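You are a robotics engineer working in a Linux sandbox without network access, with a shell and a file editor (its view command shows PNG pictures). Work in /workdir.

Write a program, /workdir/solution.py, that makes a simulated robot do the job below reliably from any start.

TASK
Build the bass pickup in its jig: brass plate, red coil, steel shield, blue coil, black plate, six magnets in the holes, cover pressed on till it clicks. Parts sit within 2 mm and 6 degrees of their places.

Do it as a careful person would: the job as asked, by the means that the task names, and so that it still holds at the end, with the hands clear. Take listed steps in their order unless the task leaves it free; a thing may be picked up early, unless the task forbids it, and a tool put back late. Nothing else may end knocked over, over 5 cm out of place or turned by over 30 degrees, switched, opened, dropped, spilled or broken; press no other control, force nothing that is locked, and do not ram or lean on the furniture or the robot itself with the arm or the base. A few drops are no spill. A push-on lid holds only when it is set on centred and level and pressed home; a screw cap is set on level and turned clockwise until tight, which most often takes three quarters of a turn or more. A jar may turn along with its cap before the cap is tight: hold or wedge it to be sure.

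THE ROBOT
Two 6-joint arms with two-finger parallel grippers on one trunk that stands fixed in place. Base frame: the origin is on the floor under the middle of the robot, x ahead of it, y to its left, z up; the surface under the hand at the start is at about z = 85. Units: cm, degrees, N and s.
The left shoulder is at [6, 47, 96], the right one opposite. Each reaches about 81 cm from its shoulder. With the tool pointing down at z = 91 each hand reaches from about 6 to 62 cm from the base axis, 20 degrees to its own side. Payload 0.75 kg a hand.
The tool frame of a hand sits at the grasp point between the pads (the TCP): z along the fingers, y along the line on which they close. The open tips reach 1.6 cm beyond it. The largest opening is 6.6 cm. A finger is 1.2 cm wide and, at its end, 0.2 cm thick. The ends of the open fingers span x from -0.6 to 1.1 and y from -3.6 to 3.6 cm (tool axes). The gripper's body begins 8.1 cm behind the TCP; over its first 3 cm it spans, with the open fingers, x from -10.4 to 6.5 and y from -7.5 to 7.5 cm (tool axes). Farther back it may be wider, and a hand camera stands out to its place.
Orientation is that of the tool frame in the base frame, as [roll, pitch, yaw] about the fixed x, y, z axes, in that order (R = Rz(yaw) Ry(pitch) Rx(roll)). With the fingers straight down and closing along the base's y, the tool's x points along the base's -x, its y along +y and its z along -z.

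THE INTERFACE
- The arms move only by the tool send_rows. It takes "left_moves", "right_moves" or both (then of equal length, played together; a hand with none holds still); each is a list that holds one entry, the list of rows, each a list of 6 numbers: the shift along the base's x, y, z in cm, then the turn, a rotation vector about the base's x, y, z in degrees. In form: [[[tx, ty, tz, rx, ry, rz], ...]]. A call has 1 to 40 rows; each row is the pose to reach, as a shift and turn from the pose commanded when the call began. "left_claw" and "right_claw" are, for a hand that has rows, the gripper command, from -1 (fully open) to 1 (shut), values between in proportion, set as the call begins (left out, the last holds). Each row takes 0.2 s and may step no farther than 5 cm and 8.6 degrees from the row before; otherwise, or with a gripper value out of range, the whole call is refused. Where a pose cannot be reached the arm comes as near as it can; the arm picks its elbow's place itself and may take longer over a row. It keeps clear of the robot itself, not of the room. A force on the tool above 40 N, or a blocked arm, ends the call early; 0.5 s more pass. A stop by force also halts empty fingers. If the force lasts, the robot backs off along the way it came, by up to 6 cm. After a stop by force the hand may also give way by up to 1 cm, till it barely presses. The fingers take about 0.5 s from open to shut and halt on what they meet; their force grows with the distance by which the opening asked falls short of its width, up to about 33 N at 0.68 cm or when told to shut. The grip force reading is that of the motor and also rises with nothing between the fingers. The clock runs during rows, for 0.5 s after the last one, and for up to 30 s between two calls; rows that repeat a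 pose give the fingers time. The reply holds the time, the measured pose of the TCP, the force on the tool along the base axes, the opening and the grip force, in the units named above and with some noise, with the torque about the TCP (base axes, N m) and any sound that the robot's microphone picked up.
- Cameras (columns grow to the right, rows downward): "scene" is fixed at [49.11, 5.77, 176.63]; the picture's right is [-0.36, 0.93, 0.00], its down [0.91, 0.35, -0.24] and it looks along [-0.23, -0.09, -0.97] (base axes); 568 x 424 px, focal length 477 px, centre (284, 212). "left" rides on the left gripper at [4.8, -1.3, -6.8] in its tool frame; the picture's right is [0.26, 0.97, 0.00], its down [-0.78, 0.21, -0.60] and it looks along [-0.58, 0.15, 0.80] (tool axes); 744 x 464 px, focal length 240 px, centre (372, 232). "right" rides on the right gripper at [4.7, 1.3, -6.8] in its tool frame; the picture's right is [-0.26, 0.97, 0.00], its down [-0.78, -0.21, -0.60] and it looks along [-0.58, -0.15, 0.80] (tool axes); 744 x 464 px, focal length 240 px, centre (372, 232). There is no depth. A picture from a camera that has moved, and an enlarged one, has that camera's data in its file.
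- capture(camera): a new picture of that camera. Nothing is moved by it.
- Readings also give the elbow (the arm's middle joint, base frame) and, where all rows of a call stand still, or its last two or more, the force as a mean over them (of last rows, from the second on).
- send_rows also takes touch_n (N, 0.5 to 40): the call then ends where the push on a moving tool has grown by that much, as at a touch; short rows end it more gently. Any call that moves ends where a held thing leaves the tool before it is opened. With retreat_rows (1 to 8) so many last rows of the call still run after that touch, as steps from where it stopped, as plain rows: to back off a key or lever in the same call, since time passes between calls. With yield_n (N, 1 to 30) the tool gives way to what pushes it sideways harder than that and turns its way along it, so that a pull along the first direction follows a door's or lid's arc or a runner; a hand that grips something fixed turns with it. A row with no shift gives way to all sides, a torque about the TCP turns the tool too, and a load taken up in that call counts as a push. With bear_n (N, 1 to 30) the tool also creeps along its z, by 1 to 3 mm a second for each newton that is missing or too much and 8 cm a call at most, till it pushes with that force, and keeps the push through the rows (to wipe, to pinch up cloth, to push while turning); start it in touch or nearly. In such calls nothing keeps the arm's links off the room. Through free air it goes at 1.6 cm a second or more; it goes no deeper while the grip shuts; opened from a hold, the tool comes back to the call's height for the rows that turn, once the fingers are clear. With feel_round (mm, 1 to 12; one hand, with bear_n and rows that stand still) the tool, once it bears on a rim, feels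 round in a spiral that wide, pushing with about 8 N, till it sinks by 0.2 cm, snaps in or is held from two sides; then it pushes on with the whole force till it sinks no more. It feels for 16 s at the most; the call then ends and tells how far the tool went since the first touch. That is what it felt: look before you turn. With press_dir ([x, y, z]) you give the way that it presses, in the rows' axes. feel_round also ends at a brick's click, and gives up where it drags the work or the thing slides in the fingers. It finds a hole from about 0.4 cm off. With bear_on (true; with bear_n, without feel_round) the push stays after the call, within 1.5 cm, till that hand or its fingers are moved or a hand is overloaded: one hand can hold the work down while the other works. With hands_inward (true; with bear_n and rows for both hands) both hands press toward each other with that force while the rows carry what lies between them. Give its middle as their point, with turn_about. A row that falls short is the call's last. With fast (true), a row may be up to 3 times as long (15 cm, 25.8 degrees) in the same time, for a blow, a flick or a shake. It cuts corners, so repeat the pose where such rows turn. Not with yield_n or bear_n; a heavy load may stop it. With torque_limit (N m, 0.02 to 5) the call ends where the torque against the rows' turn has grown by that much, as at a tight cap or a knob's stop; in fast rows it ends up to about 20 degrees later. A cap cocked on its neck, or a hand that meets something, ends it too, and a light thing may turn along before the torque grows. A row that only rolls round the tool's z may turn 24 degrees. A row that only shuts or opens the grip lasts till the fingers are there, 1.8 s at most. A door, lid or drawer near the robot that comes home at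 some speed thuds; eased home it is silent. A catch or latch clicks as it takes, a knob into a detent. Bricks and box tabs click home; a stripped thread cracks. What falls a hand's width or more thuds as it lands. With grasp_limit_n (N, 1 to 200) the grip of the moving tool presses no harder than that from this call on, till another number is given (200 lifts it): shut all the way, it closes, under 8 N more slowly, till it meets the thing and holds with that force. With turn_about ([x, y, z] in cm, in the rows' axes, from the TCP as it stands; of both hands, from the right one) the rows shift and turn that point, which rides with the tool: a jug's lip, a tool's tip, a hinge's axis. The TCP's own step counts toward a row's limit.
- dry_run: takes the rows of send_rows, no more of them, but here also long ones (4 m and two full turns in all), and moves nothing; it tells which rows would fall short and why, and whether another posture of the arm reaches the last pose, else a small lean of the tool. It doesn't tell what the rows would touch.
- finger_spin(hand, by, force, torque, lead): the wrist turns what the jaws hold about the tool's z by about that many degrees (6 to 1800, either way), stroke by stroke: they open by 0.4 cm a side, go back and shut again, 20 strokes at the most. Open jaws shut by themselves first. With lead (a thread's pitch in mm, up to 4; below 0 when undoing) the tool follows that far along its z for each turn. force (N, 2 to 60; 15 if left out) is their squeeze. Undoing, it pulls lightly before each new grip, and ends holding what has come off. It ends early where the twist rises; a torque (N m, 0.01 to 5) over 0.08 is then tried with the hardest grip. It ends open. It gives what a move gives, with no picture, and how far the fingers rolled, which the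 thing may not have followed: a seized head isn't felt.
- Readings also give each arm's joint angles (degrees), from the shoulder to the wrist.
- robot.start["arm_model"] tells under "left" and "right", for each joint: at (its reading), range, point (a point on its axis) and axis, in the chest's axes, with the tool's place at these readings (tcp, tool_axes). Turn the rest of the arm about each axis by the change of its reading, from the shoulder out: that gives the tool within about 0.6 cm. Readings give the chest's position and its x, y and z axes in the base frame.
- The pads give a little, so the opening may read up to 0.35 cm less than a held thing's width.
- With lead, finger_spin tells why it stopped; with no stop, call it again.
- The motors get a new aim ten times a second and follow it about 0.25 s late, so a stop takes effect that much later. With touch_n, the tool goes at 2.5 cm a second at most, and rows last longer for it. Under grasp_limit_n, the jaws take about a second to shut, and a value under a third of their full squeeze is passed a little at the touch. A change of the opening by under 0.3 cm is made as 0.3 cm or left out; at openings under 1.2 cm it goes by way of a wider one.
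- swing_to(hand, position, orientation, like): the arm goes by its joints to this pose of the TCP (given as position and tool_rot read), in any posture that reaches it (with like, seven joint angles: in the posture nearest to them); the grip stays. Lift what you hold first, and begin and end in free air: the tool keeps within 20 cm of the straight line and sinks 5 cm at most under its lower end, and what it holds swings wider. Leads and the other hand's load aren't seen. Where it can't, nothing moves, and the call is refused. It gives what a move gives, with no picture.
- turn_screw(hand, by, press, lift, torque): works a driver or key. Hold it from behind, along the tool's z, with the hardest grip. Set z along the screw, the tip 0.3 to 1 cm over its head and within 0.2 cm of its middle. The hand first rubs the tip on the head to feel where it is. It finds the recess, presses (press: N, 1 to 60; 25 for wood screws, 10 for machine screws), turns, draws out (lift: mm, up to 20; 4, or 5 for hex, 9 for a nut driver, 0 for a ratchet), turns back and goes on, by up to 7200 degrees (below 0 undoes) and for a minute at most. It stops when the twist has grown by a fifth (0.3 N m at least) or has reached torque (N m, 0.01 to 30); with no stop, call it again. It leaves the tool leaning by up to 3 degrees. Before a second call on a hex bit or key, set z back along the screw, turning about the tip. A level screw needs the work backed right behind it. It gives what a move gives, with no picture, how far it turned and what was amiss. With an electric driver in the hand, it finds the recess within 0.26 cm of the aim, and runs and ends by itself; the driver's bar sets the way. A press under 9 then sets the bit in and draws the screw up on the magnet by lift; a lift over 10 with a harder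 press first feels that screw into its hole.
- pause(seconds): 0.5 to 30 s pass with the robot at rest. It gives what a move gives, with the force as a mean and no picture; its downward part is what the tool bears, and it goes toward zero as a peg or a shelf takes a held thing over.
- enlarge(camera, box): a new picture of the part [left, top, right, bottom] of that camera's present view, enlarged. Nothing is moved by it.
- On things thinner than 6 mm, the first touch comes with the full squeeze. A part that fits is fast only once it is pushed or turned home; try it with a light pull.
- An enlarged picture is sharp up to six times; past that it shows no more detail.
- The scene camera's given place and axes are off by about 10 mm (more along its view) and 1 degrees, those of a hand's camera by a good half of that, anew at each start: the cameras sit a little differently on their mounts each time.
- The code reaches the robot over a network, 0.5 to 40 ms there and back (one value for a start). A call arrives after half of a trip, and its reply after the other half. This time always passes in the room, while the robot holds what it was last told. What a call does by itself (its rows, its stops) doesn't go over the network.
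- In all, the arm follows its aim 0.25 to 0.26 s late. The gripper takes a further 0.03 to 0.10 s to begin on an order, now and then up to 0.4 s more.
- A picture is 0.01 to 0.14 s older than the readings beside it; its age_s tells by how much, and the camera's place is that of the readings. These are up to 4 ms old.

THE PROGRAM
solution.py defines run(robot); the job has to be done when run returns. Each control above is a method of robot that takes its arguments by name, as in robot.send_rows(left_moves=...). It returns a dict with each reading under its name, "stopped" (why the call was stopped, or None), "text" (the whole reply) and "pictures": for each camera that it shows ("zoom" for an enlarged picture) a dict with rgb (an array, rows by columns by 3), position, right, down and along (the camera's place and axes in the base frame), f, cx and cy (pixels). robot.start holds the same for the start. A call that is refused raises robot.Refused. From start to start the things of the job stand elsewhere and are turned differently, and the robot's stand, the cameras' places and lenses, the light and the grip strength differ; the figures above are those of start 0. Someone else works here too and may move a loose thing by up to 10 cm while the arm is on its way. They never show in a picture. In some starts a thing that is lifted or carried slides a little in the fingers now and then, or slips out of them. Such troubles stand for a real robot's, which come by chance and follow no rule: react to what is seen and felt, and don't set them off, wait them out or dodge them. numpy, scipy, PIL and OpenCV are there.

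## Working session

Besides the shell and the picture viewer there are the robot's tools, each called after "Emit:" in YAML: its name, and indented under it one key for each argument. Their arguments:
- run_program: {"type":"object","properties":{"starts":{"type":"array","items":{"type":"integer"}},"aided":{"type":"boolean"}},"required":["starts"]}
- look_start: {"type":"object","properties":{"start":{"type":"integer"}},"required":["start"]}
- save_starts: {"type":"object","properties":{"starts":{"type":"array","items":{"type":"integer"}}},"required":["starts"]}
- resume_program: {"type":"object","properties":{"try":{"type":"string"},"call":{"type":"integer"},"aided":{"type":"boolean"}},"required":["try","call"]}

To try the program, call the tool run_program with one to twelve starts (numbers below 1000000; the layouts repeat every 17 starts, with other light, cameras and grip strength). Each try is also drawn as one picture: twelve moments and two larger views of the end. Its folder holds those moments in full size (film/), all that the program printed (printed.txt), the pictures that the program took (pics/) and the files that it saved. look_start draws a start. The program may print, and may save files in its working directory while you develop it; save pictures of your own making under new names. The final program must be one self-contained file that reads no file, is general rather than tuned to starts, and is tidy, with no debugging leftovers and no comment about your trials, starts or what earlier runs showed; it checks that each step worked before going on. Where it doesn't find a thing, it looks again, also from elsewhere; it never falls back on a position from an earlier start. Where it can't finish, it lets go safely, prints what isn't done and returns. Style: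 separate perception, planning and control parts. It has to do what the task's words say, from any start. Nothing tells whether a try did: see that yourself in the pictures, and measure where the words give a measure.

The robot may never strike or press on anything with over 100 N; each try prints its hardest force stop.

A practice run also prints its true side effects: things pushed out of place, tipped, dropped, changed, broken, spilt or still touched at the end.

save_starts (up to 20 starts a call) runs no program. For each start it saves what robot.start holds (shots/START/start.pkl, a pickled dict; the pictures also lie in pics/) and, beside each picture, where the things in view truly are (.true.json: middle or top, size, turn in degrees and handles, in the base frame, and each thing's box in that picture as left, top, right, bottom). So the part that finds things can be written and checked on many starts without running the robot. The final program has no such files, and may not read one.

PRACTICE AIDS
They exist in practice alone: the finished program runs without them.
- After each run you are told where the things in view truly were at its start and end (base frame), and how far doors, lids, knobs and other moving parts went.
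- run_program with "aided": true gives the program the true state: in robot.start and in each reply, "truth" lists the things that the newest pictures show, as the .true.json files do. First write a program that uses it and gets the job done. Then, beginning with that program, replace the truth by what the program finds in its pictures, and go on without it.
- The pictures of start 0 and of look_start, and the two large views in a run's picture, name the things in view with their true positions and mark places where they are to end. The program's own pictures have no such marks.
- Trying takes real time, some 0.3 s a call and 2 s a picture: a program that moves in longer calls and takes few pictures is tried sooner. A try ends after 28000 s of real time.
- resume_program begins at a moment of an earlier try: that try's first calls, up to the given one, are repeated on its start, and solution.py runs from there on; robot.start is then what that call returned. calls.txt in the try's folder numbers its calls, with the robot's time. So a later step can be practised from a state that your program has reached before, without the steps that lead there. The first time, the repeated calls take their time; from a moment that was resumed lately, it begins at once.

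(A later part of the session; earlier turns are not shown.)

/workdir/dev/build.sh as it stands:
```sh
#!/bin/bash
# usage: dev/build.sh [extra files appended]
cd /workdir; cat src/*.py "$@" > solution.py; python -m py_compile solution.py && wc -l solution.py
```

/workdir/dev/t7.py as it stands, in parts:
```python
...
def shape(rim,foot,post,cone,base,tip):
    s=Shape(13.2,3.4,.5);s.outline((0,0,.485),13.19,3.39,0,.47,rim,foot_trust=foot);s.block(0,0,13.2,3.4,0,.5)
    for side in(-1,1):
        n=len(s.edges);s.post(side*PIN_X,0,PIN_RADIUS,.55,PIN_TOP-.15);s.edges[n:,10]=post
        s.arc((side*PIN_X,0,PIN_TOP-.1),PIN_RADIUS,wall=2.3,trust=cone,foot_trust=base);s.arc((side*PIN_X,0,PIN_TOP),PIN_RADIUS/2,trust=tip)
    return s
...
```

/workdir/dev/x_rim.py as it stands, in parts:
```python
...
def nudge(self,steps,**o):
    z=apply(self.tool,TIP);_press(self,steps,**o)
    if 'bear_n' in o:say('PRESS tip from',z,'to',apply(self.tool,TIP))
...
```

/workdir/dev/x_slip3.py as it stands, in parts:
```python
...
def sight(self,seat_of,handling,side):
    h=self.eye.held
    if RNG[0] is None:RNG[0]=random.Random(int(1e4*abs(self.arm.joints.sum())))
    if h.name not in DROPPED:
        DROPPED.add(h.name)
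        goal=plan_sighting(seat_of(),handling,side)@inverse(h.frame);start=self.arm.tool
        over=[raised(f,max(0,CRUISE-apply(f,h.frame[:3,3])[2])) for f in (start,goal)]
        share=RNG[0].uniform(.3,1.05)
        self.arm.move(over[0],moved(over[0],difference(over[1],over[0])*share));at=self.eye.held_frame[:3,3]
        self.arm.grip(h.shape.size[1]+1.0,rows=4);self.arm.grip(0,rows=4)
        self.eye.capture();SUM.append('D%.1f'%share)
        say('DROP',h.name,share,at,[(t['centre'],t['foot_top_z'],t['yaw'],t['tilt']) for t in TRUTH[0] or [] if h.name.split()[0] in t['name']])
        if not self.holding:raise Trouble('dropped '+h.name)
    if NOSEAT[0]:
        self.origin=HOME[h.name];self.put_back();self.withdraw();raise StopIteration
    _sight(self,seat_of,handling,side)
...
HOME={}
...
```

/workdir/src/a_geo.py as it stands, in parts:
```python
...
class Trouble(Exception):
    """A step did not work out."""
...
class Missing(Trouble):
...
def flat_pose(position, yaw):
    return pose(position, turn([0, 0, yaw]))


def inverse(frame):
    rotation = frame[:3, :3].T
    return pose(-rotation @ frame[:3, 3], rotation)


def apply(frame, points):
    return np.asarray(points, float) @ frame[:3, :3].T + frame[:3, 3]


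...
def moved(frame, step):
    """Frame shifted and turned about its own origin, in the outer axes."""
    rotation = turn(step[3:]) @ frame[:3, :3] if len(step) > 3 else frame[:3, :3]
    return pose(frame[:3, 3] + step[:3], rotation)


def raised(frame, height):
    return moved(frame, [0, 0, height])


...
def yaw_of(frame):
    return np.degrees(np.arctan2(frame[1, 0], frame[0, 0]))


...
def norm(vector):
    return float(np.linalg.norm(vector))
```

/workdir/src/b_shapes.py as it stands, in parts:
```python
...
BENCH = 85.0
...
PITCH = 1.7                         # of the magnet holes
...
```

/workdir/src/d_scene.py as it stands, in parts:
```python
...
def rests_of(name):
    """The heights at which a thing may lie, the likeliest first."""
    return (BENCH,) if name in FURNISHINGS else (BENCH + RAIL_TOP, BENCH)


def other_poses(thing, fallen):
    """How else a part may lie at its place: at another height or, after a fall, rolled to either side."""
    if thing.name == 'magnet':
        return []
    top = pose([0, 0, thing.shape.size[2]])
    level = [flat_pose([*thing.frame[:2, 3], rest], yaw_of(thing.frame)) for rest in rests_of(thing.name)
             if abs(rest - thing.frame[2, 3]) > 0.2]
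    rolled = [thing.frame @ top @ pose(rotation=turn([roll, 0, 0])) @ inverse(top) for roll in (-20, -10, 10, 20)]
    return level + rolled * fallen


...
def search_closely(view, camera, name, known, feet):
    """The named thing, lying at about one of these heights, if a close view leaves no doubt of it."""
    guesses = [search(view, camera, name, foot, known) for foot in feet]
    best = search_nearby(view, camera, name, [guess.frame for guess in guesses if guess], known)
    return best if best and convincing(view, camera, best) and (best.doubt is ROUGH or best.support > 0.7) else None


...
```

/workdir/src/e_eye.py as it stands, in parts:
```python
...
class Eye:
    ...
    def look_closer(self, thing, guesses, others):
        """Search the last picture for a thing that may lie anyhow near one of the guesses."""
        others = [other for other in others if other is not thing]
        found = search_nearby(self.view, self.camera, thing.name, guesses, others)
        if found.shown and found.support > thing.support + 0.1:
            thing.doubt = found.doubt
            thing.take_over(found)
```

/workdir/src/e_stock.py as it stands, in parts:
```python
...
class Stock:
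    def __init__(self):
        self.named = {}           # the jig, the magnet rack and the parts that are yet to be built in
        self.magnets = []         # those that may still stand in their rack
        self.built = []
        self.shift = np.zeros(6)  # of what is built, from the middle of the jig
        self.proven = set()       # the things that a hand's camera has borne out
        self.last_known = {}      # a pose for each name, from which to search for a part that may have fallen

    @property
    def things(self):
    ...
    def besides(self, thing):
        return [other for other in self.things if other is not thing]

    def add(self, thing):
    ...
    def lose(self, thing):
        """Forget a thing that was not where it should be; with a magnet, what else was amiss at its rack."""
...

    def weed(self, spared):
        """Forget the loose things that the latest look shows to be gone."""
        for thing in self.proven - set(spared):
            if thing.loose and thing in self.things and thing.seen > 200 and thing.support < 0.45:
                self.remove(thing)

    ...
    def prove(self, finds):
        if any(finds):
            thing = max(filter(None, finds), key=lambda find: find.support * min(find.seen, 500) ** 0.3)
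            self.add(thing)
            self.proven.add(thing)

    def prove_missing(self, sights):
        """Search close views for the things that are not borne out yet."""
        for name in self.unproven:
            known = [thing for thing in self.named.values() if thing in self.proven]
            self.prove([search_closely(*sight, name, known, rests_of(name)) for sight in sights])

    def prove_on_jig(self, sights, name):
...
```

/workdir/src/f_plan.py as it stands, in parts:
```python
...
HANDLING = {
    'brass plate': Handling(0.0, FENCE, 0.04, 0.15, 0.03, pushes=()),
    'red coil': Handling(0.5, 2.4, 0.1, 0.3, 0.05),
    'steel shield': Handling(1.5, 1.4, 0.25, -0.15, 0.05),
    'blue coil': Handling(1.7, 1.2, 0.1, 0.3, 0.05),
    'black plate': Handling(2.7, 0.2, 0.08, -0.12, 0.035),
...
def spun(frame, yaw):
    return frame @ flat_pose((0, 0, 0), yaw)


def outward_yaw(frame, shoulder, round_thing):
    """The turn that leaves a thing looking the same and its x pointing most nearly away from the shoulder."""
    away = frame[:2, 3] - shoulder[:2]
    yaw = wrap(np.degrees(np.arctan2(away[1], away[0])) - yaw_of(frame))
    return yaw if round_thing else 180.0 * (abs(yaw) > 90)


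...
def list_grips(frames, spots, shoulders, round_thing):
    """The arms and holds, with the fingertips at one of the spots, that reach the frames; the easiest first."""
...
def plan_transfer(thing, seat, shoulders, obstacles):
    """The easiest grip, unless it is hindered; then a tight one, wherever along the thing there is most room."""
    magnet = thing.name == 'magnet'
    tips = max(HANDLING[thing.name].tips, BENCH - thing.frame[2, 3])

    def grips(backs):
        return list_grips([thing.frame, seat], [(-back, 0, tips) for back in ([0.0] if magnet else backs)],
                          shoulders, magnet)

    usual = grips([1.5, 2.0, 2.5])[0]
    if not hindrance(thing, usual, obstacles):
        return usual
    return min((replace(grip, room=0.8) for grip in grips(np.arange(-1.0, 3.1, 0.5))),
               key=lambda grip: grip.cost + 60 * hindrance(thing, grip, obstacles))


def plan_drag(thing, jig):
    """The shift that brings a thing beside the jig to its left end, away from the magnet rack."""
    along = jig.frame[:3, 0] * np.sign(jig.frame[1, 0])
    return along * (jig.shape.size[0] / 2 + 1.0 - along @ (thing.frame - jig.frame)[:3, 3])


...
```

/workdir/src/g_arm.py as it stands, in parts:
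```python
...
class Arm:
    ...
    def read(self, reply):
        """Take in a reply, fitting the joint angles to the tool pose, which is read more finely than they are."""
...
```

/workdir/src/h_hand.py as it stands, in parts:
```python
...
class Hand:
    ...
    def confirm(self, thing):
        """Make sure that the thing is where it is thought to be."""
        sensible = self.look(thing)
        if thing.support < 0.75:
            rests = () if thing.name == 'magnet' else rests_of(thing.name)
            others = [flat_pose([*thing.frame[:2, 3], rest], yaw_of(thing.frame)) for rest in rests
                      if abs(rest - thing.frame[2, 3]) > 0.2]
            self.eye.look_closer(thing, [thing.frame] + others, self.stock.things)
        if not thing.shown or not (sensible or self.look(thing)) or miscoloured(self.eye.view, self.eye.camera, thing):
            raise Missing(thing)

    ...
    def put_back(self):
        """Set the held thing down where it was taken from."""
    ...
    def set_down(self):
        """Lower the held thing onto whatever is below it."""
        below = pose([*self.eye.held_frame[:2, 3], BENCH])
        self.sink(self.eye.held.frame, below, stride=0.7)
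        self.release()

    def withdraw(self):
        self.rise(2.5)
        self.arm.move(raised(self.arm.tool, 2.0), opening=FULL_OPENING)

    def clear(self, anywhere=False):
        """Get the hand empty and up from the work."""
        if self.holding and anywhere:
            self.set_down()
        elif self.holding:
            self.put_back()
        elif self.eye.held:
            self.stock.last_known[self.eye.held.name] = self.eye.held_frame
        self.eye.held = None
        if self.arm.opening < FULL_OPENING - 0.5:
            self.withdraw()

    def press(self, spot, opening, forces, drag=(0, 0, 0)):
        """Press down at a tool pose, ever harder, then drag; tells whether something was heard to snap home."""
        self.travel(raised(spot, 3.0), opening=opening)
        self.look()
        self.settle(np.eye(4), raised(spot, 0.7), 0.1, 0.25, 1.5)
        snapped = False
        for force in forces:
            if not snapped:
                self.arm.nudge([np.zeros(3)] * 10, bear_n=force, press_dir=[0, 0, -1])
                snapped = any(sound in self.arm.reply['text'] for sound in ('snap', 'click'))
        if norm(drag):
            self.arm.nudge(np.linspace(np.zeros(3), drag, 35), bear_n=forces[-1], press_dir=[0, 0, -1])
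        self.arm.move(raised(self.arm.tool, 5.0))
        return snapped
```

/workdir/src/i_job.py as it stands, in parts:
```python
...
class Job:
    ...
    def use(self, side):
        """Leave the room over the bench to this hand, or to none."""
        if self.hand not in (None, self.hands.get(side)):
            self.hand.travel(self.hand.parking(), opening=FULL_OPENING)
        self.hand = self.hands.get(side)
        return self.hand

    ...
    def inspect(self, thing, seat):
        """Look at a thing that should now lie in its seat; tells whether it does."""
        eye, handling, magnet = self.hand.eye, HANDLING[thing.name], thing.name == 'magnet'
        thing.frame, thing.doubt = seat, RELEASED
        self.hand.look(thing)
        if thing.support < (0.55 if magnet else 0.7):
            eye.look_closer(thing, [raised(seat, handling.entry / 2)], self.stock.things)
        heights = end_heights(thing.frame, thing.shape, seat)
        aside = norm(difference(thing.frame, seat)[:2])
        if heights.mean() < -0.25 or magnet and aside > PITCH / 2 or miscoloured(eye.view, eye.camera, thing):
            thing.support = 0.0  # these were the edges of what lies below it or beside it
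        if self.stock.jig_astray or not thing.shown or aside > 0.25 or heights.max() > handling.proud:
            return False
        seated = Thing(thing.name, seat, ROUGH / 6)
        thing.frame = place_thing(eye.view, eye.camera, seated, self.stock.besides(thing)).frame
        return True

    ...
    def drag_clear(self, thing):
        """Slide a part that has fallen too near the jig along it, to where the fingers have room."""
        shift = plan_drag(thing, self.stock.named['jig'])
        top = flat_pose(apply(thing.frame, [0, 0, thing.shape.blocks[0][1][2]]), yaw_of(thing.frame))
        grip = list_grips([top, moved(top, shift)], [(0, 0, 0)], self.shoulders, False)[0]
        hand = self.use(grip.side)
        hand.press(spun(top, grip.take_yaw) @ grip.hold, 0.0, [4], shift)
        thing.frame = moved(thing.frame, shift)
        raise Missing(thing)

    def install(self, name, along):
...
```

```bash
cd /workdir && python - <<'EOF'
def sub(path, old, new):
    s=open(path).read(); assert s.count(old)==1,(path,old,s.count(old)); open(path,'w').write(s.replace(old,new))
sub('src/d_scene.py','(-20, -10, 10, 20)','(-16, 16)')
sub('src/h_hand.py','''            rests = () if thing.name == 'magnet' else rests_of(thing.name)
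            others = [flat_pose([*thing.frame[:2, 3], rest], yaw_of(thing.frame)) for rest in rests
                      if abs(rest - thing.frame[2, 3]) > 0.2]
            self.eye.look_closer(thing, [thing.frame] + others, self.stock.things)
''','''            guesses = [thing.frame] + other_poses(thing, thing.name in self.stock.fallen)
            self.eye.look_closer(thing, guesses, self.stock.besides(thing))
''')
sub('src/e_eye.py','''        others = [other for other in others if other is not thing]
        found = search_nearby''','''        found = search_nearby''')
sub('src/i_job.py','eye.look_closer(thing, [raised(seat, handling.entry / 2)], self.stock.things)','eye.look_closer(thing, [raised(seat, handling.entry / 2)], self.stock.besides(thing))')
sub('src/h_hand.py','''            self.stock.last_known[self.eye.held.name] = self.eye.held_frame
''','''            self.stock.note_fall(self.eye.held.name, self.eye.held_frame)
''')
sub('src/e_stock.py','''        self.last_known = {}      # a pose for each name, from which to search for a part that may have fallen
''','''        self.last_known = {}      # a pose for each name, from which to search for a part that may have fallen
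        self.fallen = set()       # the names of the parts that have slipped out of the fingers
''')
sub('src/e_stock.py','''    def weed(self, spared):''','''    def note_fall(self, name, frame):
        self.fallen.add(name)
        self.last_known[name] = frame

    def weed(self, spared):''')
sub('src/f_plan.py','''    """The shift that brings a thing beside the jig to its left end, away from the magnet rack."""
    along = jig.frame[:3, 0] * np.sign(jig.frame[1, 0])
    return along * (jig.shape.size[0] / 2 + 1.0 - along @ (thing.frame - jig.frame)[:3, 3])
''','''    """Where to press on a part beside the jig, and the steps that draw it out past the end where there is room."""
    along, across = jig.frame[:3, 0] * np.sign(jig.frame[1, 0]), jig.frame[:3, 1]
    offset = (thing.frame - jig.frame)[:3, 3]
    front = apply(thing.frame, [2 * PITCH * np.sign(along @ thing.frame[:3, 0]), 0, thing.shape.size[2]])
    out = along * ((jig.shape.size[0] + thing.shape.size[0]) / 2 + 0.5 - along @ offset)
    behind = out - 3.0 * across * np.sign(across @ offset)
    return flat_pose(front, yaw_of(thing.frame)), [*np.linspace(0 * out, out, 32), *np.linspace(out, behind, 8)]
''')
sub('src/i_job.py','''        shift = plan_drag(thing, self.stock.named['jig'])
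        top = flat_pose(apply(thing.frame, [0, 0, thing.shape.blocks[0][1][2]]), yaw_of(thing.frame))
        grip = list_grips([top, moved(top, shift)], [(0, 0, 0)], self.shoulders, False)[0]
        hand = self.use(grip.side)
        hand.press(spun(top, grip.take_yaw) @ grip.hold, 0.0, [4], shift)
        thing.frame = moved(thing.frame, shift)
        raise Missing(thing)
''','''        spot, steps = plan_drag(thing, self.stock.named['jig'])
        grip = list_grips([spot, moved(spot, steps[-1])], [(0, 0, 0)], self.shoulders, False)[0]
        self.use(grip.side).press(spun(spot, grip.take_yaw) @ grip.hold, 0.0, [5], steps)
        thing.frame = moved(thing.frame, steps[-1])
        self.stock.lose(thing)
        raise Trouble(f'the {thing.name} first had to be drawn out from beside the jig')
''')
sub('src/h_hand.py','''drag=(0, 0, 0)):''','''drag=()):''')
sub('src/h_hand.py','''        if norm(drag):
            self.arm.nudge(np.linspace(np.zeros(3), drag, 35), bear_n''','''        if drag:
            self.arm.nudge(drag, bear_n''')
sub('src/f_plan.py','tips = max(HANDLING[thing.name].tips, BENCH - thing.frame[2, 3])','tips = max(HANDLING[thing.name].tips, BENCH - 0.08 - thing.frame[2, 3])')
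sub('src/e_stock.py','''            known = [thing for thing in self.named.values() if thing in self.proven]
            self.prove([search_closely(*sight, name, known, rests_of(name)) for sight in sights])
''','''            known = [thing for thing in self.named.values() if thing in self.proven]
            self.prove([search_closely(*sight, name, known, rests_of(name)) for sight in sights])
''')
EOF
grep -n "look_closer" src/*.py dev/hooks.py; grep -n "def press" -A3 dev/hooks.py; grep -n "_wrap" dev/hooks.py | head -20
```

```text
src/e_eye.py:131:    def look_closer(self, thing, guesses, others):
src/h_hand.py:87:            self.eye.look_closer(thing, guesses, self.stock.besides(thing))
src/i_job.py:97:            eye.look_closer(thing, [raised(seat, handling.entry / 2)], self.stock.besides(thing))
dev/hooks.py:28:_lc=Eye.look_closer
dev/hooks.py:31:Eye.look_closer=lc
49:def _wrap(C,name,res=False):
61:for n in('take','insert','press','wiggle','put_back'):_wrap(Hand,n)
62:_wrap(Job,'survey');_wrap(Hand,'enter',True);_wrap(Job,'inspect',True)
```

```bash
cd /workdir && python - <<'EOF'
s=open('dev/x_slip3.py').read()
s=s.replace("self.origin=HOME[h.name];self.put_back();self.withdraw();raise StopIteration",
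"""home=HOME[h.name][0];home=spun(home,outward_yaw(home,self.arm.shoulder,False));self.origin=home,home@inverse(h.frame)
        try:self.put_back()
        except Trouble:self.set_down()
        self.withdraw();raise StopIteration""")
open('dev/x_slip3.py','w').write(s)
EOF
sed -n 28,31p dev/hooks.py; dev/build.sh && python dev/unused.py && timeout 400 python dev/fuzz.py 0 2 2>&1 | tail -5; dev/build.sh dev/hooks.py dev/x_slip3.py
```

```text
_lc=Eye.look_closer
def lc(self,thing,*a):
    f=thing.frame;_lc(self,thing,*a);say('  closer',thing.name,'%d/%d'%(thing.seen,100*thing.support),difference(thing.frame,f))
Eye.look_closer=lc
1976 solution.py
unused def run 1969
max line 119
['    trials = lattice(3 * pixel_spread / pitch) * pitch', '        for batch in np.array_split(trials, 1 + len(trials) // 2000):', '        scores = np.concatenate(scores) * np.exp(-0.01 * np.sum((trials / pixel_spread) ** 2, axis=1))', '            best.append(trials[np.argmax(scores)])', '            scores[np.linalg.norm(trials - best[-1], axis=1) < 1.5 * pitch] = -np.inf', '        trials = np.vstack(np.array(best)[:, None] + lattice(1.6 * (3 * pixel_spread > pitch)) * pitch)']
0 0.6 46 181s ['the brass plate is not where it was.', 'the brass plate is not to be found.', 'the left hand was stopped: fuzz.', 'a move was refused: fuzz.', 'Giving up, as 4 attempts at one step failed. ']
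1 1.0 21 45s ['a move was refused: fuzz.', 'the left hand was stopped: fuzz.', 'a move was refused: fuzz.', 'the jig is not to be found.', 'Giving up, as 4 attempts at one step failed. ']
2104 solution.py
```

Emit:
run_program:
  starts: [128,129,130,131,132,135,172,178]
  aided: true

```text
start 128: the program ran to its end; ended at 743 s after 354 calls; force stops 0; side effects: none; picture: runs/038_start128/film.png
truly, at the start (base frame, cm): brass plate middle [47.8, 8.0, 87.7], turned -1.0 degrees; red coil middle [47.6, -4.8, 86.8], turned -1.0 degrees; steel shield middle [47.5, -11.0, 86.4], turned -1.0 degrees; blue coil middle [47.9, 14.4, 86.8], turned -1.0 degrees; black plate middle [47.7, 1.4, 86.4], turned -1.0 degrees; pole magnet middle [32.2, -6.1, 86.9], turned -91.0 degrees; pole magnet middle [32.1, -10.1, 86.9], turned -91.0 degrees; pole magnet middle [32.0, -14.1, 86.9], turned -91.0 degrees; pole magnet middle [36.0, -6.2, 86.9], turned -91.0 degrees; pole magnet middle [35.9, -10.2, 86.9], turned -91.0 degrees; pole magnet middle [35.8, -14.2, 86.9], turned -91.0 degrees; pickup cover middle [48.0, 21.0, 87.6], turned -1.0 degrees; magnet rack middle [34.0, -10.2, 85.7], turned -91.0 degrees; pickup parts rack middle [47.7, 4.8, 85.6], turned -91.0 degrees; sanding block middle [63.0, 4.0, 86.5], turned -10.0 degrees; felt buffing block middle [63.0, -8.0, 86.5], turned -78.0 degrees
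truly, at the end (base frame, cm): brass plate middle [34.6, 9.0, 87.8], turned -90.0 degrees; red coil middle [34.6, 9.0, 87.4], turned 90.0 degrees; steel shield middle [34.6, 9.0, 88.0], turned 90.0 degrees; blue coil middle [34.6, 9.0, 88.6], turned -90.0 degrees; black plate middle [47.4, 1.6, 86.4], turned 1.0 degrees; pole magnet middle [32.2, -6.1, 86.9], turned -91.0 degrees; pole magnet middle [32.1, -10.1, 86.9], turned -91.0 degrees; pole magnet middle [32.0, -14.1, 86.9], turned -91.0 degrees; pole magnet middle [36.0, -6.2, 86.9], turned -91.0 degrees; pole magnet middle [35.9, -10.2, 86.9], turned -91.0 degrees; pole magnet middle [35.8, -14.2, 86.9], turned -91.0 degrees; pickup cover middle [47.9, 23.4, 87.6], turned -34.0 degrees; magnet rack middle [34.0, -10.2, 85.7], turned -91.0 degrees
 bra:D0.8 bra:o+ red:D0.4 red:xo+ ste:D0.8 ste:o+ blu:D0.4 blu:o+

start 129: the program ran to its end; ended at 809 s after 363 calls; force stops 0; side effects: none; picture: runs/038_start129/film.png
truly, at the start (base frame, cm): brass plate middle [53.0, -1.3, 87.7], turned -3.0 degrees; red coil middle [52.4, -14.1, 86.8], turned -3.0 degrees; steel shield middle [52.1, -20.3, 86.4], turned -3.0 degrees; blue coil middle [53.3, 5.1, 86.8], turned -3.0 degrees; black plate middle [52.7, -7.9, 86.4], turned -3.0 degrees; pole magnet middle [37.2, -16.0, 86.9], turned -96.0 degrees; pole magnet middle [36.8, -20.0, 86.9], turned -96.0 degrees; pole magnet middle [36.3, -24.0, 86.9], turned -96.0 degrees; pole magnet middle [41.0, -16.5, 86.9], turned -96.0 degrees; pole magnet middle [40.5, -20.4, 86.9], turned -96.0 degrees; pole magnet middle [40.1, -24.4, 86.9], turned -96.0 degrees; pickup cover middle [53.6, 11.7, 87.6], turned -3.0 degrees; magnet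 rack middle [38.7, -20.2, 85.7], turned -96.0 degrees; pickup parts rack middle [52.8, -4.5, 85.6], turned -93.0 degrees; felt buffing block middle [68.0, -18.0, 86.5], turned -78.0 degrees; sanding block middle [68.0, -6.0, 86.5], turned -10.0 degrees
truly, at the end (base frame, cm): brass plate middle [39.6, -1.0, 87.8], turned 90.0 degrees; red coil middle [39.6, -1.0, 87.4], turned 90.0 degrees; steel shield middle [40.9, 20.1, 85.1], turned 103.0 degrees; blue coil middle [51.9, 6.9, 86.8], turned -4.0 degrees; black plate middle [53.3, -8.1, 86.4], turned -4.0 degrees; pole magnet middle [37.2, -16.0, 86.9], turned -96.0 degrees; pole magnet middle [36.8, -20.0, 86.9], turned -96.0 degrees; pole magnet middle [36.3, -24.0, 86.9], turned -96.0 degrees; pole magnet middle [41.0, -16.5, 86.9], turned -96.0 degrees; pole magnet middle [40.5, -20.4, 86.9], turned -96.0 degrees; pole magnet middle [40.1, -24.4, 86.9], turned -96.0 degrees; pickup cover middle [54.0, 12.2, 87.6], turned -8.0 degrees; magnet rack middle [38.7, -20.2, 85.7], turned -96.0 degrees
 bra:D1.0 bra:wo+ red:D0.6 red:xo+ ste:D0.9FAIL blu:D0.9 blu:+

start 130: the program ran to its end; ended at 545 s after 303 calls; force stops 0; side effects: none; picture: runs/038_start130/film.png
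truly, at the start (base frame, cm): brass plate middle [42.2, 9.7, 87.7], turned 2.0 degrees; red coil middle [42.6, -3.1, 86.8], turned 2.0 degrees; steel shield middle [42.8, -9.3, 86.4], turned 2.0 degrees; blue coil middle [42.0, 16.1, 86.8], turned 2.0 degrees; black plate middle [42.4, 3.1, 86.4], turned 2.0 degrees; pole magnet middle [26.6, -4.5, 86.9], turned -87.0 degrees; pole magnet middle [26.8, -8.5, 86.9], turned -87.0 degrees; pole magnet middle [27.1, -12.5, 86.9], turned -87.0 degrees; pole magnet middle [30.4, -4.3, 86.9], turned -87.0 degrees; pole magnet middle [30.6, -8.3, 86.9], turned -87.0 degrees; pole magnet middle [30.8, -12.3, 86.9], turned -87.0 degrees; pickup cover middle [41.8, 22.7, 87.6], turned 2.0 degrees; magnet rack middle [28.7, -8.4, 85.7], turned -87.0 degrees; pickup parts rack middle [42.3, 6.5, 85.6], turned -88.0 degrees; felt buffing block middle [58.0, -8.0, 86.5], turned -78.0 degrees; wax tin lid middle [60.0, -18.0, 87.9], turned -90.0 degrees
truly, at the end (base frame, cm): brass plate middle [29.6, 9.0, 87.8], turned -90.0 degrees; red coil middle [29.6, 9.0, 87.4], turned 89.0 degrees; steel shield middle [29.6, 9.0, 88.0], turned 90.0 degrees; blue coil middle [29.6, 9.0, 88.6], turned -90.0 degrees; black plate middle [42.3, 3.1, 86.4], turned 2.0 degrees; pole magnet middle [26.6, -4.5, 86.9], turned -87.0 degrees; pole magnet middle [26.8, -8.5, 86.9], turned -87.0 degrees; pole magnet middle [27.1, -12.5, 86.9], turned -87.0 degrees; pole magnet middle [30.4, -4.3, 86.9], turned -87.0 degrees; pole magnet middle [30.6, -8.3, 86.9], turned -87.0 degrees; pole magnet middle [30.8, -12.3, 86.9], turned -87.0 degrees; pickup cover middle [41.6, 22.7, 87.6], turned 2.0 degrees; magnet rack middle [28.7, -8.4, 85.7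], turned -87.0 degrees
truly, parts that move: sixth string tuning key turns from 0 (shut) to 360 (open) degrees: 0 at the start, 0 to 0 on the way, 0 at the end
 bra:D0.4 bra:o+ red:D0.5 red:o+ ste:D0.6 ste:o+ blu:D0.6 blu:o+

start 131: the program ran to its end; ended at 833 s after 385 calls; force stops 0; side effects: none; picture: runs/038_start131/film.png
truly, at the start (base frame, cm): brass plate middle [42.1, 8.4, 87.7], turned -1.0 degrees; red coil middle [41.9, -4.4, 86.8], turned -1.0 degrees; steel shield middle [41.8, -10.6, 86.4], turned -1.0 degrees; blue coil middle [42.1, 14.8, 86.8], turned -1.0 degrees; black plate middle [42.0, 1.8, 86.4], turned -1.0 degrees; pole magnet middle [25.3, -7.0, 86.9], turned -88.0 degrees; pole magnet middle [25.4, -11.0, 86.9], turned -88.0 degrees; pole magnet middle [25.6, -15.0, 86.9], turned -88.0 degrees; pole magnet middle [29.1, -6.9, 86.9], turned -88.0 degrees; pole magnet middle [29.2, -10.9, 86.9], turned -88.0 degrees; pole magnet middle [29.4, -14.9, 86.9], turned -88.0 degrees; pickup cover middle [42.2, 21.4, 87.6], turned -1.0 degrees; magnet rack middle [27.3, -10.9, 85.7], turned -88.0 degrees; pickup parts rack middle [42.0, 5.2, 85.6], turned -91.0 degrees; sanding block middle [58.0, 4.0, 86.5], turned -10.0 degrees; felt buffing block middle [58.0, -8.0, 86.5], turned -78.0 degrees
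truly, at the end (base frame, cm): brass plate middle [29.6, 9.0, 87.8], turned -90.0 degrees; red coil middle [29.6, 9.0, 87.4], turned 90.0 degrees; steel shield middle [29.6, 9.0, 88.0], turned 90.0 degrees; blue coil middle [29.6, 9.0, 88.6], turned -90.0 degrees; black plate middle [43.9, 22.3, 86.4], turned 0.0 degrees; pole magnet middle [25.3, -7.0, 86.9], turned -88.0 degrees; pole magnet middle [25.4, -11.0, 86.9], turned -88.0 degrees; pole magnet middle [25.6, -15.0, 86.9], turned -88.0 degrees; pole magnet middle [29.1, -6.9, 86.9], turned -88.0 degrees; pole magnet middle [29.2, -10.9, 86.9], turned -88.0 degrees; pole magnet middle [29.4, -14.9, 86.9], turned -88.0 degrees; pickup cover middle [42.2, 42.0, 87.6], turned 0.0 degrees; pickup parts rack middle [42.3, 25.8, 85.6], turned -90.0 degrees; magnet rack middle [27.3, -10.9, 85.7], turned -88.0 degrees; wax tin lid middle [60.0, -18.0, 87.9], turned -90.0 degrees
 bra:D0.5 bra:o+ red:D0.9 red:o+ ste:D0.7 ste:o+ blu:D0.7 blu:o+

start 132: the program ran to its end; ended at 762 s after 355 calls; force stops 0; side effects: none; picture: runs/038_start132/film.png
truly, at the start (base frame, cm): brass plate middle [48.3, 1.6, 87.7], turned 0.0 degrees; red coil middle [48.2, -11.2, 86.8], turned 0.0 degrees; steel shield middle [48.2, -17.4, 86.4], turned 0.0 degrees; blue coil middle [48.3, 8.0, 86.8], turned 0.0 degrees; black plate middle [48.3, -5.0, 86.4], turned 0.0 degrees; pole magnet middle [33.1, -18.0, 86.9], turned -104.0 degrees; pole magnet middle [32.1, -21.9, 86.9], turned -104.0 degrees; pole magnet middle [31.1, -25.8, 86.9], turned -104.0 degrees; pole magnet middle [36.8, -19.0, 86.9], turned -104.0 degrees; pole magnet middle [35.8, -22.8, 86.9], turned -104.0 degrees;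 pole magnet middle [34.8, -26.7, 86.9], turned -104.0 degrees; pickup cover middle [48.3, 14.6, 87.6], turned 0.0 degrees; magnet rack middle [33.9, -22.4, 85.7], turned -104.0 degrees; pickup parts rack middle [48.3, -1.6, 85.6], turned -90.0 degrees; sanding block middle [63.0, -6.0, 86.5], turned -10.0 degrees; felt buffing block middle [63.0, -18.0, 86.5], turned -78.0 degrees
truly, at the end (base frame, cm): brass plate middle [34.6, -1.0, 87.8], turned -90.0 degrees; red coil middle [34.6, -1.1, 87.4], turned 90.0 degrees; steel shield middle [34.6, -1.0, 88.0], turned 90.0 degrees; blue coil middle [34.6, -1.0, 88.6], turned -90.0 degrees; black plate middle [52.3, -5.0, 86.3], turned -6.0 degrees; pole magnet middle [33.1, -18.0, 86.9], turned -104.0 degrees; pole magnet middle [32.1, -21.9, 86.9], turned -104.0 degrees; pole magnet middle [31.1, -25.8, 86.9], turned -104.0 degrees; pole magnet middle [36.8, -19.0, 86.9], turned -104.0 degrees; pole magnet middle [35.8, -22.8, 86.9], turned -104.0 degrees; pole magnet middle [34.8, -26.7, 86.9], turned -104.0 degrees; pickup cover middle [49.2, 16.2, 87.7], turned -33.0 degrees; magnet rack middle [33.9, -22.4, 85.7], turned -104.0 degrees; wax tin lid middle [65.0, -28.0, 87.9], turned -90.0 degrees
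 bra:D0.4 bra:o+ red:D1.0 red:o+ ste:D0.8 ste:o+ blu:D0.6 blu:o+

start 135: the program ran to its end; ended at 585 s after 298 calls; force stops 0; side effects: none; picture: runs/038_start135/film.png
truly, at the start (base frame, cm): brass plate middle [47.9, 2.8, 87.7], turned 2.0 degrees; red coil middle [48.3, -10.0, 86.8], turned 2.0 degrees; steel shield middle [48.5, -16.2, 86.4], turned 2.0 degrees; blue coil middle [47.7, 9.2, 86.8], turned 2.0 degrees; black plate middle [48.1, -3.8, 86.4], turned 2.0 degrees; pole magnet middle [32.5, -11.4, 86.9], turned -89.0 degrees; pole magnet middle [32.6, -15.4, 86.9], turned -89.0 degrees; pole magnet middle [32.7, -19.4, 86.9], turned -89.0 degrees; pole magnet middle [36.3, -11.3, 86.9], turned -89.0 degrees; pole magnet middle [36.4, -15.3, 86.9], turned -89.0 degrees; pole magnet middle [36.5, -19.3, 86.9], turned -89.0 degrees; pickup cover middle [47.5, 15.8, 87.6], turned 2.0 degrees; magnet rack middle [34.5, -15.3, 85.7], turned -89.0 degrees; pickup parts rack middle [48.0, -0.4, 85.6], turned -88.0 degrees; wax tin lid middle [65.0, -23.0, 87.9], turned -90.0 degrees; felt buffing block middle [63.0, -13.0, 86.5], turned -78.0 degrees
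truly, at the end (base frame, cm): brass plate middle [34.6, 4.0, 87.8], turned -90.0 degrees; red coil middle [34.6, 4.0, 87.4], turned 90.0 degrees; steel shield middle [34.6, 4.0, 88.0], turned 90.0 degrees; blue coil middle [34.6, 3.9, 88.6], turned -90.0 degrees; black plate middle [48.1, -3.9, 86.4], turned 4.0 degrees; pole magnet middle [32.5, -11.4, 86.9], turned -89.0 degrees; pole magnet middle [32.6, -15.4, 86.9], turned -89.0 degrees; pole magnet middle [32.7, -19.4, 86.9], turned -89.0 degrees; pole magnet middle [36.3, -11.3, 86.9], turned -89.0 degrees; pole magnet middle [36.4, -15.3, 86.9], turned -89.0 degrees; pole magnet middle [36.5, -19.3, 86.9], turned -89.0 degrees; pickup cover middle [47.5, 15.8, 87.6], turned 2.0 degrees; magnet rack middle [34.5, -15.3, 85.7], turned -89.0 degrees
 bra:D0.6 bra:o+ red:D0.8 red:o+ ste:D0.5 ste:o!+ blu:D0.9 blu:o+

start 172: the program ran to its end; ended at 2026 s after 992 calls; force stops 0; side effects: none; picture: runs/038_start172/film.png
truly, at the start (base frame, cm): brass plate middle [41.7, 6.0, 87.7], turned 0.0 degrees; red coil middle [41.7, -6.8, 86.8], turned 0.0 degrees; steel shield middle [41.8, -13.0, 86.4], turned 0.0 degrees; blue coil middle [41.6, 12.4, 86.8], turned 0.0 degrees; black plate middle [41.7, -0.6, 86.4], turned 0.0 degrees; pole magnet middle [26.6, -9.2, 86.9], turned -93.0 degrees; pole magnet middle [26.4, -13.2, 86.9], turned -93.0 degrees; pole magnet middle [26.2, -17.2, 86.9], turned -93.0 degrees; pole magnet middle [30.4, -9.4, 86.9], turned -93.0 degrees; pole magnet middle [30.2, -13.4, 86.9], turned -93.0 degrees; pole magnet middle [30.0, -17.4, 86.9], turned -93.0 degrees; pickup cover middle [41.6, 19.0, 87.6], turned 0.0 degrees; magnet rack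 middle [28.3, -13.3, 85.7], turned -93.0 degrees; pickup parts rack middle [41.7, 2.8, 85.6], turned -90.0 degrees; felt buffing block middle [58.0, -13.0, 86.5], turned -78.0 degrees; sanding block middle [58.0, -1.0, 86.5], turned -10.0 degrees
truly, at the end (base frame, cm): brass plate middle [28.4, 3.6, 88.3], turned -102.0 degrees; red coil middle [39.1, 0.1, 86.6], turned 55.0 degrees; steel shield middle [34.9, 18.4, 85.6], turned 82.0 degrees; blue coil middle [43.7, 17.6, 86.6], turned -41.0 degrees; black plate middle [29.1, -0.5, 86.8], turned 162.0 degrees; pole magnet middle [26.2, -17.2, 86.9], turned -93.0 degrees; pole magnet middle [30.4, -9.4, 86.9], turned -93.0 degrees; pole magnet middle [30.2, -13.4, 86.9], turned -93.0 degrees; pole magnet middle [30.0, -17.4, 86.9], turned -93.0 degrees; pickup cover middle [42.4, 26.2, 87.2], turned -39.0 degrees; magnet rack middle [28.3, -13.3, 85.7], turned -93.0 degrees; wax tin lid middle [60.0, -23.0, 87.9], turned -90.0 degrees; wax tin middle [60.0, -23.0, 86.4], turned -90.0 degrees; pickup parts rack middle [41.7, 6.6, 85.6], turned -91.0 degrees
truly, parts that move: sixth string tuning key turns from 0 (shut) to 360 (open) degrees: 0 at the start, 0 to 0 on the way, 0 at the end
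 bra:D0.9 bra:wxwxwxwxo!!+ red:D0.4 red:oooooo red:xxoxxx red:xx red:xxFAIL ste:D0.7FAIL blu:D0.5 blu:+

start 178: the program ran to its end; ended at 680 s after 329 calls; force stops 0; side effects: none; picture: runs/038_start178/film.png
truly, at the start (base frame, cm): brass plate middle [47.4, 6.8, 87.7], turned 0.0 degrees; red coil middle [47.3, -6.0, 86.8], turned 0.0 degrees; steel shield middle [47.3, -12.2, 86.4], turned 0.0 degrees; blue coil middle [47.4, 13.2, 86.8], turned 0.0 degrees; black plate middle [47.3, 0.2, 86.4], turned 0.0 degrees; pole magnet middle [32.5, -3.9, 86.9], turned -94.0 degrees; pole magnet middle [32.2, -7.9, 86.9], turned -94.0 degrees; pole magnet middle [31.9, -11.9, 86.9], turned -94.0 degrees; pole magnet middle [36.3, -4.2, 86.9], turned -94.0 degrees; pole magnet middle [36.0, -8.2, 86.9], turned -94.0 degrees; pole magnet middle [35.7, -12.2, 86.9], turned -94.0 degrees; pickup cover middle [47.5, 19.8, 87.6], turned 0.0 degrees; magnet rack middle [34.1, -8.1, 85.7], turned -94.0 degrees; pickup parts rack middle [47.4, 3.6, 85.6], turned -90.0 degrees; felt buffing block middle [63.0, -8.0, 86.5], turned -78.0 degrees; sanding block middle [63.0, 4.0, 86.5], turned -10.0 degrees
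truly, at the end (base frame, cm): brass plate middle [34.6, 9.0, 87.8], turned -90.0 degrees; red coil middle [34.6, 9.0, 87.4], turned 90.0 degrees; steel shield middle [34.6, 9.0, 88.0], turned 90.0 degrees; blue coil middle [34.6, 9.0, 88.6], turned -90.0 degrees; black plate middle [47.4, 0.2, 86.4], turned -1.0 degrees; pole magnet middle [32.5, -3.9, 86.9], turned -94.0 degrees; pole magnet middle [32.2, -7.9, 86.9], turned -94.0 degrees; pole magnet middle [31.9, -11.9, 86.9], turned -94.0 degrees; pole magnet middle [36.3, -4.2, 86.9], turned -94.0 degrees; pole magnet middle [36.0, -8.2, 86.9], turned -94.0 degrees; pole magnet middle [35.7, -12.2, 86.9], turned -94.0 degrees; pickup cover middle [47.5, 22.4, 87.2], turned -42.0 degrees; magnet rack middle [34.1, -8.1, 85.7], turned -94.0 degrees
 bra:D0.9 bra:o+ red:D0.6 red:o+ ste:D0.8 ste:o+ blu:D0.9 blu:o+
```

```bash
cd /workdir; sed -n '/DROP steel/,/FAILED/p' runs/038_start129/trace.txt | grep -v "^  settle" | cut -c1-200 | head -70
```

```text
DROP steel shield 0.9317923664108443 [44.25 -4.85 92.36] [([44.5, -6.0, 85.1], [85.0, 85.2], 91.0, 0)]
## Trying again, as dropped steel shield.
== survey c218 t=404
  L42 c222 l ok=1 d=[-0.11 -0.    0.04 -0.32 -0.37  0.26] jig:686/42 cov:307/52 ste:292/34 mag:122/28 mag:102/33 mag:127/42 bra:277/50
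  L43 c224 l ok=1 d=[ 0.   -0.07  0.04 -0.    0.09  0.09] jig:699/49 ste:397/42 mag:168/42 bra:348/47
  L44 c227 r ok=1 d=[-0.   -0.    0.05  0.22 -0.01  0.14] jig:505/92 ste:342/47
  L45 c229 r ok=1 d=[-0.03  0.01 -0.02  0.03  0.01  0.  ] jig:515/97 ste:465/39 mag:113/50 mag:103/45 mag:173/52 mag:143/54
  unproven [] views 4
  stock jig[39.5 -0.6 85. ] cov[54.  12.  86.3] blu[53.6  5.4 86.3] bla[53.1 -7.8 86.3] mag[ 38.4 -19.8  85. ] ste[44.4 -5.7 85. ] [np.float64(0.41), np.float64(1.37)]
== drag_clear steel shield c229 t=430
== press     c230 t=443
  shut: opening 0.00 force 26.0
  L46 c232 l ok=1 d=[-0.08  0.01 -0.09  0.15 -0.07  0.06] jig:454/43
  !! c235 5 None 
  !! c236 5 None 
## Trying again, as the steel shield first had to be drawn out from beside the jig.
== survey c239 t=467
  L47 c243 l ok=1 d=[-0.07 -0.04  0.05 -0.3  -0.23  0.27] jig:689/44 ste:250/17 mag:122/40 mag:102/33 mag:125/59 bra:256/55
  L48 c245 l ok=1 d=[0.01 0.   0.04 0.08 0.17 0.06] jig:567/33 cov:287/57 ste:325/25 mag:171/32 bra:361/47
  L49 c248 r ok=1 d=[ 0.02 -0.04  0.02  0.13 -0.02  0.12] jig:572/92 ste:280/13
  L50 c250 r ok=1 d=[-0.04  0.02 -0.    0.08  0.02 -0.  ] jig:493/98 ste:117/17 mag:113/59 mag:105/42 mag:175/57 mag:142/50
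  unproven [] views 4
  stock jig[39.5 -0.6 85. ] cov[54.  12.  86.3] blu[53.6  5.4 86.3] bla[53.1 -7.8 86.3] mag[ 38.4 -19.8  85. ] ste[43.4 14.  85. ] [np.float64(0.4), np.float64(1.33)]
  grip room 1.6 back 1.5 hind 0.00 lean 0 [43.38 14.04 85.  ] [([43.3, 13.7, 85.1], 98.0, 0)]
== take steel shield left tilt 12 c251 t=508
  L51 c253 l ok=1 d=[ 0.06  0.09 -0.08 -0.27 -0.16 -0.14] jig:191/1 ste:622/19 moved [0. 0. 0. 0. 0. 0.]
  closer steel shield 622/19 [0. 0. 0. 0. 0. 0.]
## Trying again, as the steel shield is not where it was.
== survey c253 t=512
  L52 c257 l ok=1 d=[-0.13 -0.09  0.07 -0.21 -0.36  0.25] jig:676/43 cov:306/50 ste:252/12 mag:120/33 mag:101/31 mag:123/51 bra:249/51
  L53 c259 l ok=1 d=[0.04 0.02 0.02 0.05 0.29 0.  ] jig:568/40 ste:317/17 mag:171/40 bra:360/49
  L54 c262 r ok=1 d=[ 0.02 -0.01  0.03  0.17 -0.    0.09] jig:596/93 ste:272/13
  L55 c264 r ok=1 d=[-0.03  0.02 -0.04  0.02  0.02  0.07] jig:504/97 ste:115/8 mag:111/54 mag:103/42 mag:173/39 mag:141/47
  unproven [] views 4
  stock jig[39.5 -0.6 85. ] cov[54.  12.  86.3] blu[53.6  5.4 86.3] bla[53.1 -7.8 86.3] mag[ 38.4 -19.8  85. ] ste[43.4 14.1 85. ] [np.float64(0.41), np.float64(1.36)]
  grip room 1.6 back 1.5 hind 0.00 lean 0 [43.39 14.05 85.  ] [([43.3, 13.7, 85.1], 98.0, 0)]
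== take steel shield left tilt 12 c265 t=554
  L56 c267 l ok=1 d=[ 0.05  0.17 -0.03 -0.13 -0.04 -0.2 ] jig:193/1 ste:510/27 bra:246/58 moved [0. 0. 0. 0. 0. 0.]
  closer steel shield 510/27 [0. 0. 0. 0. 0. 0.]
## Trying again, as the steel shield is not where it was.
== survey c267 t=558
  L57 c271 l ok=1 d=[-0.08 -0.08  0.07 -0.17 -0.24  0.29] jig:692/43 cov:308/58 ste:250/13 mag:126/39 mag:102/35 mag:130/56 bra:280/42
  L58 c273 l ok=1 d=[0.   0.03 0.01 0.05 0.21 0.05] jig:579/44 ste:322/27 mag:171/46 bra:360/49
  L59 c276 r ok=1 d=[ 0.02 -0.04  0.02  0.14 -0.04  0.07] jig:613/92 ste:277/14
  L60 c278 r ok=1 d=[-0.05  0.04 -0.02  0.03  0.04  0.01] jig:489/98 ste:130/17 mag:103/42 mag:173/43 mag:156/54 mag:141/56
  unproven [] views 4
  stock jig[39.5 -0.6 85. ] cov[54.  12.  86.3] blu[53.6  5.4 86.3] bla[53.1 -7.8 86.3] mag[ 38.4 -19.8  85. ] ste[43.4 14.  85. ] [np.float64(0.41), np.float64(1.33)]
  grip room 1.6 back 1.5 hind 0.00 lean 0 [43.39 14.04 85.  ] [([43.3, 13.7, 85.1], 98.0, 0)]
== take steel shield left tilt 12 c279 t=599
  L61 c281 l ok=1 d=[ 0.04  0.08 -0.06 -0.11 -0.18 -0.05] jig:192/1 ste:615/22 bra:268/52 moved [0. 0. 0. 0. 0. 0.]
  closer steel shield 615/22 [0. 0. 0. 0. 0. 0.]
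## Trying again, as the steel shield is not where it was.
== survey c281 t=603
  L62 c285 l ok=1 d=[-0.12 -0.06  0.05 -0.22 -0.39  0.25] jig:682/41 cov:306/45 ste:247/12 mag:118/29 mag:101/27 mag:125/44 bra:259/45
  L63 c287 l ok=1 d=[ 0.05 -0.02  0.04  0.13  0.33  0.04] jig:562/42 ste:322/22 mag:168/44 bra:346/51
  L64 c290 r ok=1 d=[ 0.03 -0.    0.01  0.17 -0.05  0.09] jig:551/92 ste:297/27
  L65 c292 r ok=1 d=[-0.04  0.   -0.01 -0.03  0.03  0.06] jig:499/98 ste:117/9 mag:111/57 mag:103/54 mag:173/50 mag:156/55 mag:141/52
  unproven [] views 4
  stock jig[39.5 -0.6 85. ] cov[54.  12.  86.3] blu[53.6  5.4 86.3] bla[53.1 -7.8 86.3] mag[ 38.4 -19.8  85. ] ste[43.4 14.1 85. ] [np.float64(0.42), np.float64(1.35)]
  grip room 1.6 back 1.5 hind 0.00 lean 0 [43.38 14.06 85.  ] [([43.3, 13.7, 85.1], 98.0, 0)]
== take steel shield left tilt 12 c293 t=641
  L66 c295 l ok=1 d=[ 0.03  0.13 -0.05 -0.2  -0.1  -0.02] jig:192/2 ste:515/22 bra:236/53 moved [0. 0. 0. 0. 0. 0.]
  closer steel shield 515/22 [0. 0. 0. 0. 0. 0.]
## Trying again, as the steel shield is not where it was.
FAILED steel shield
```

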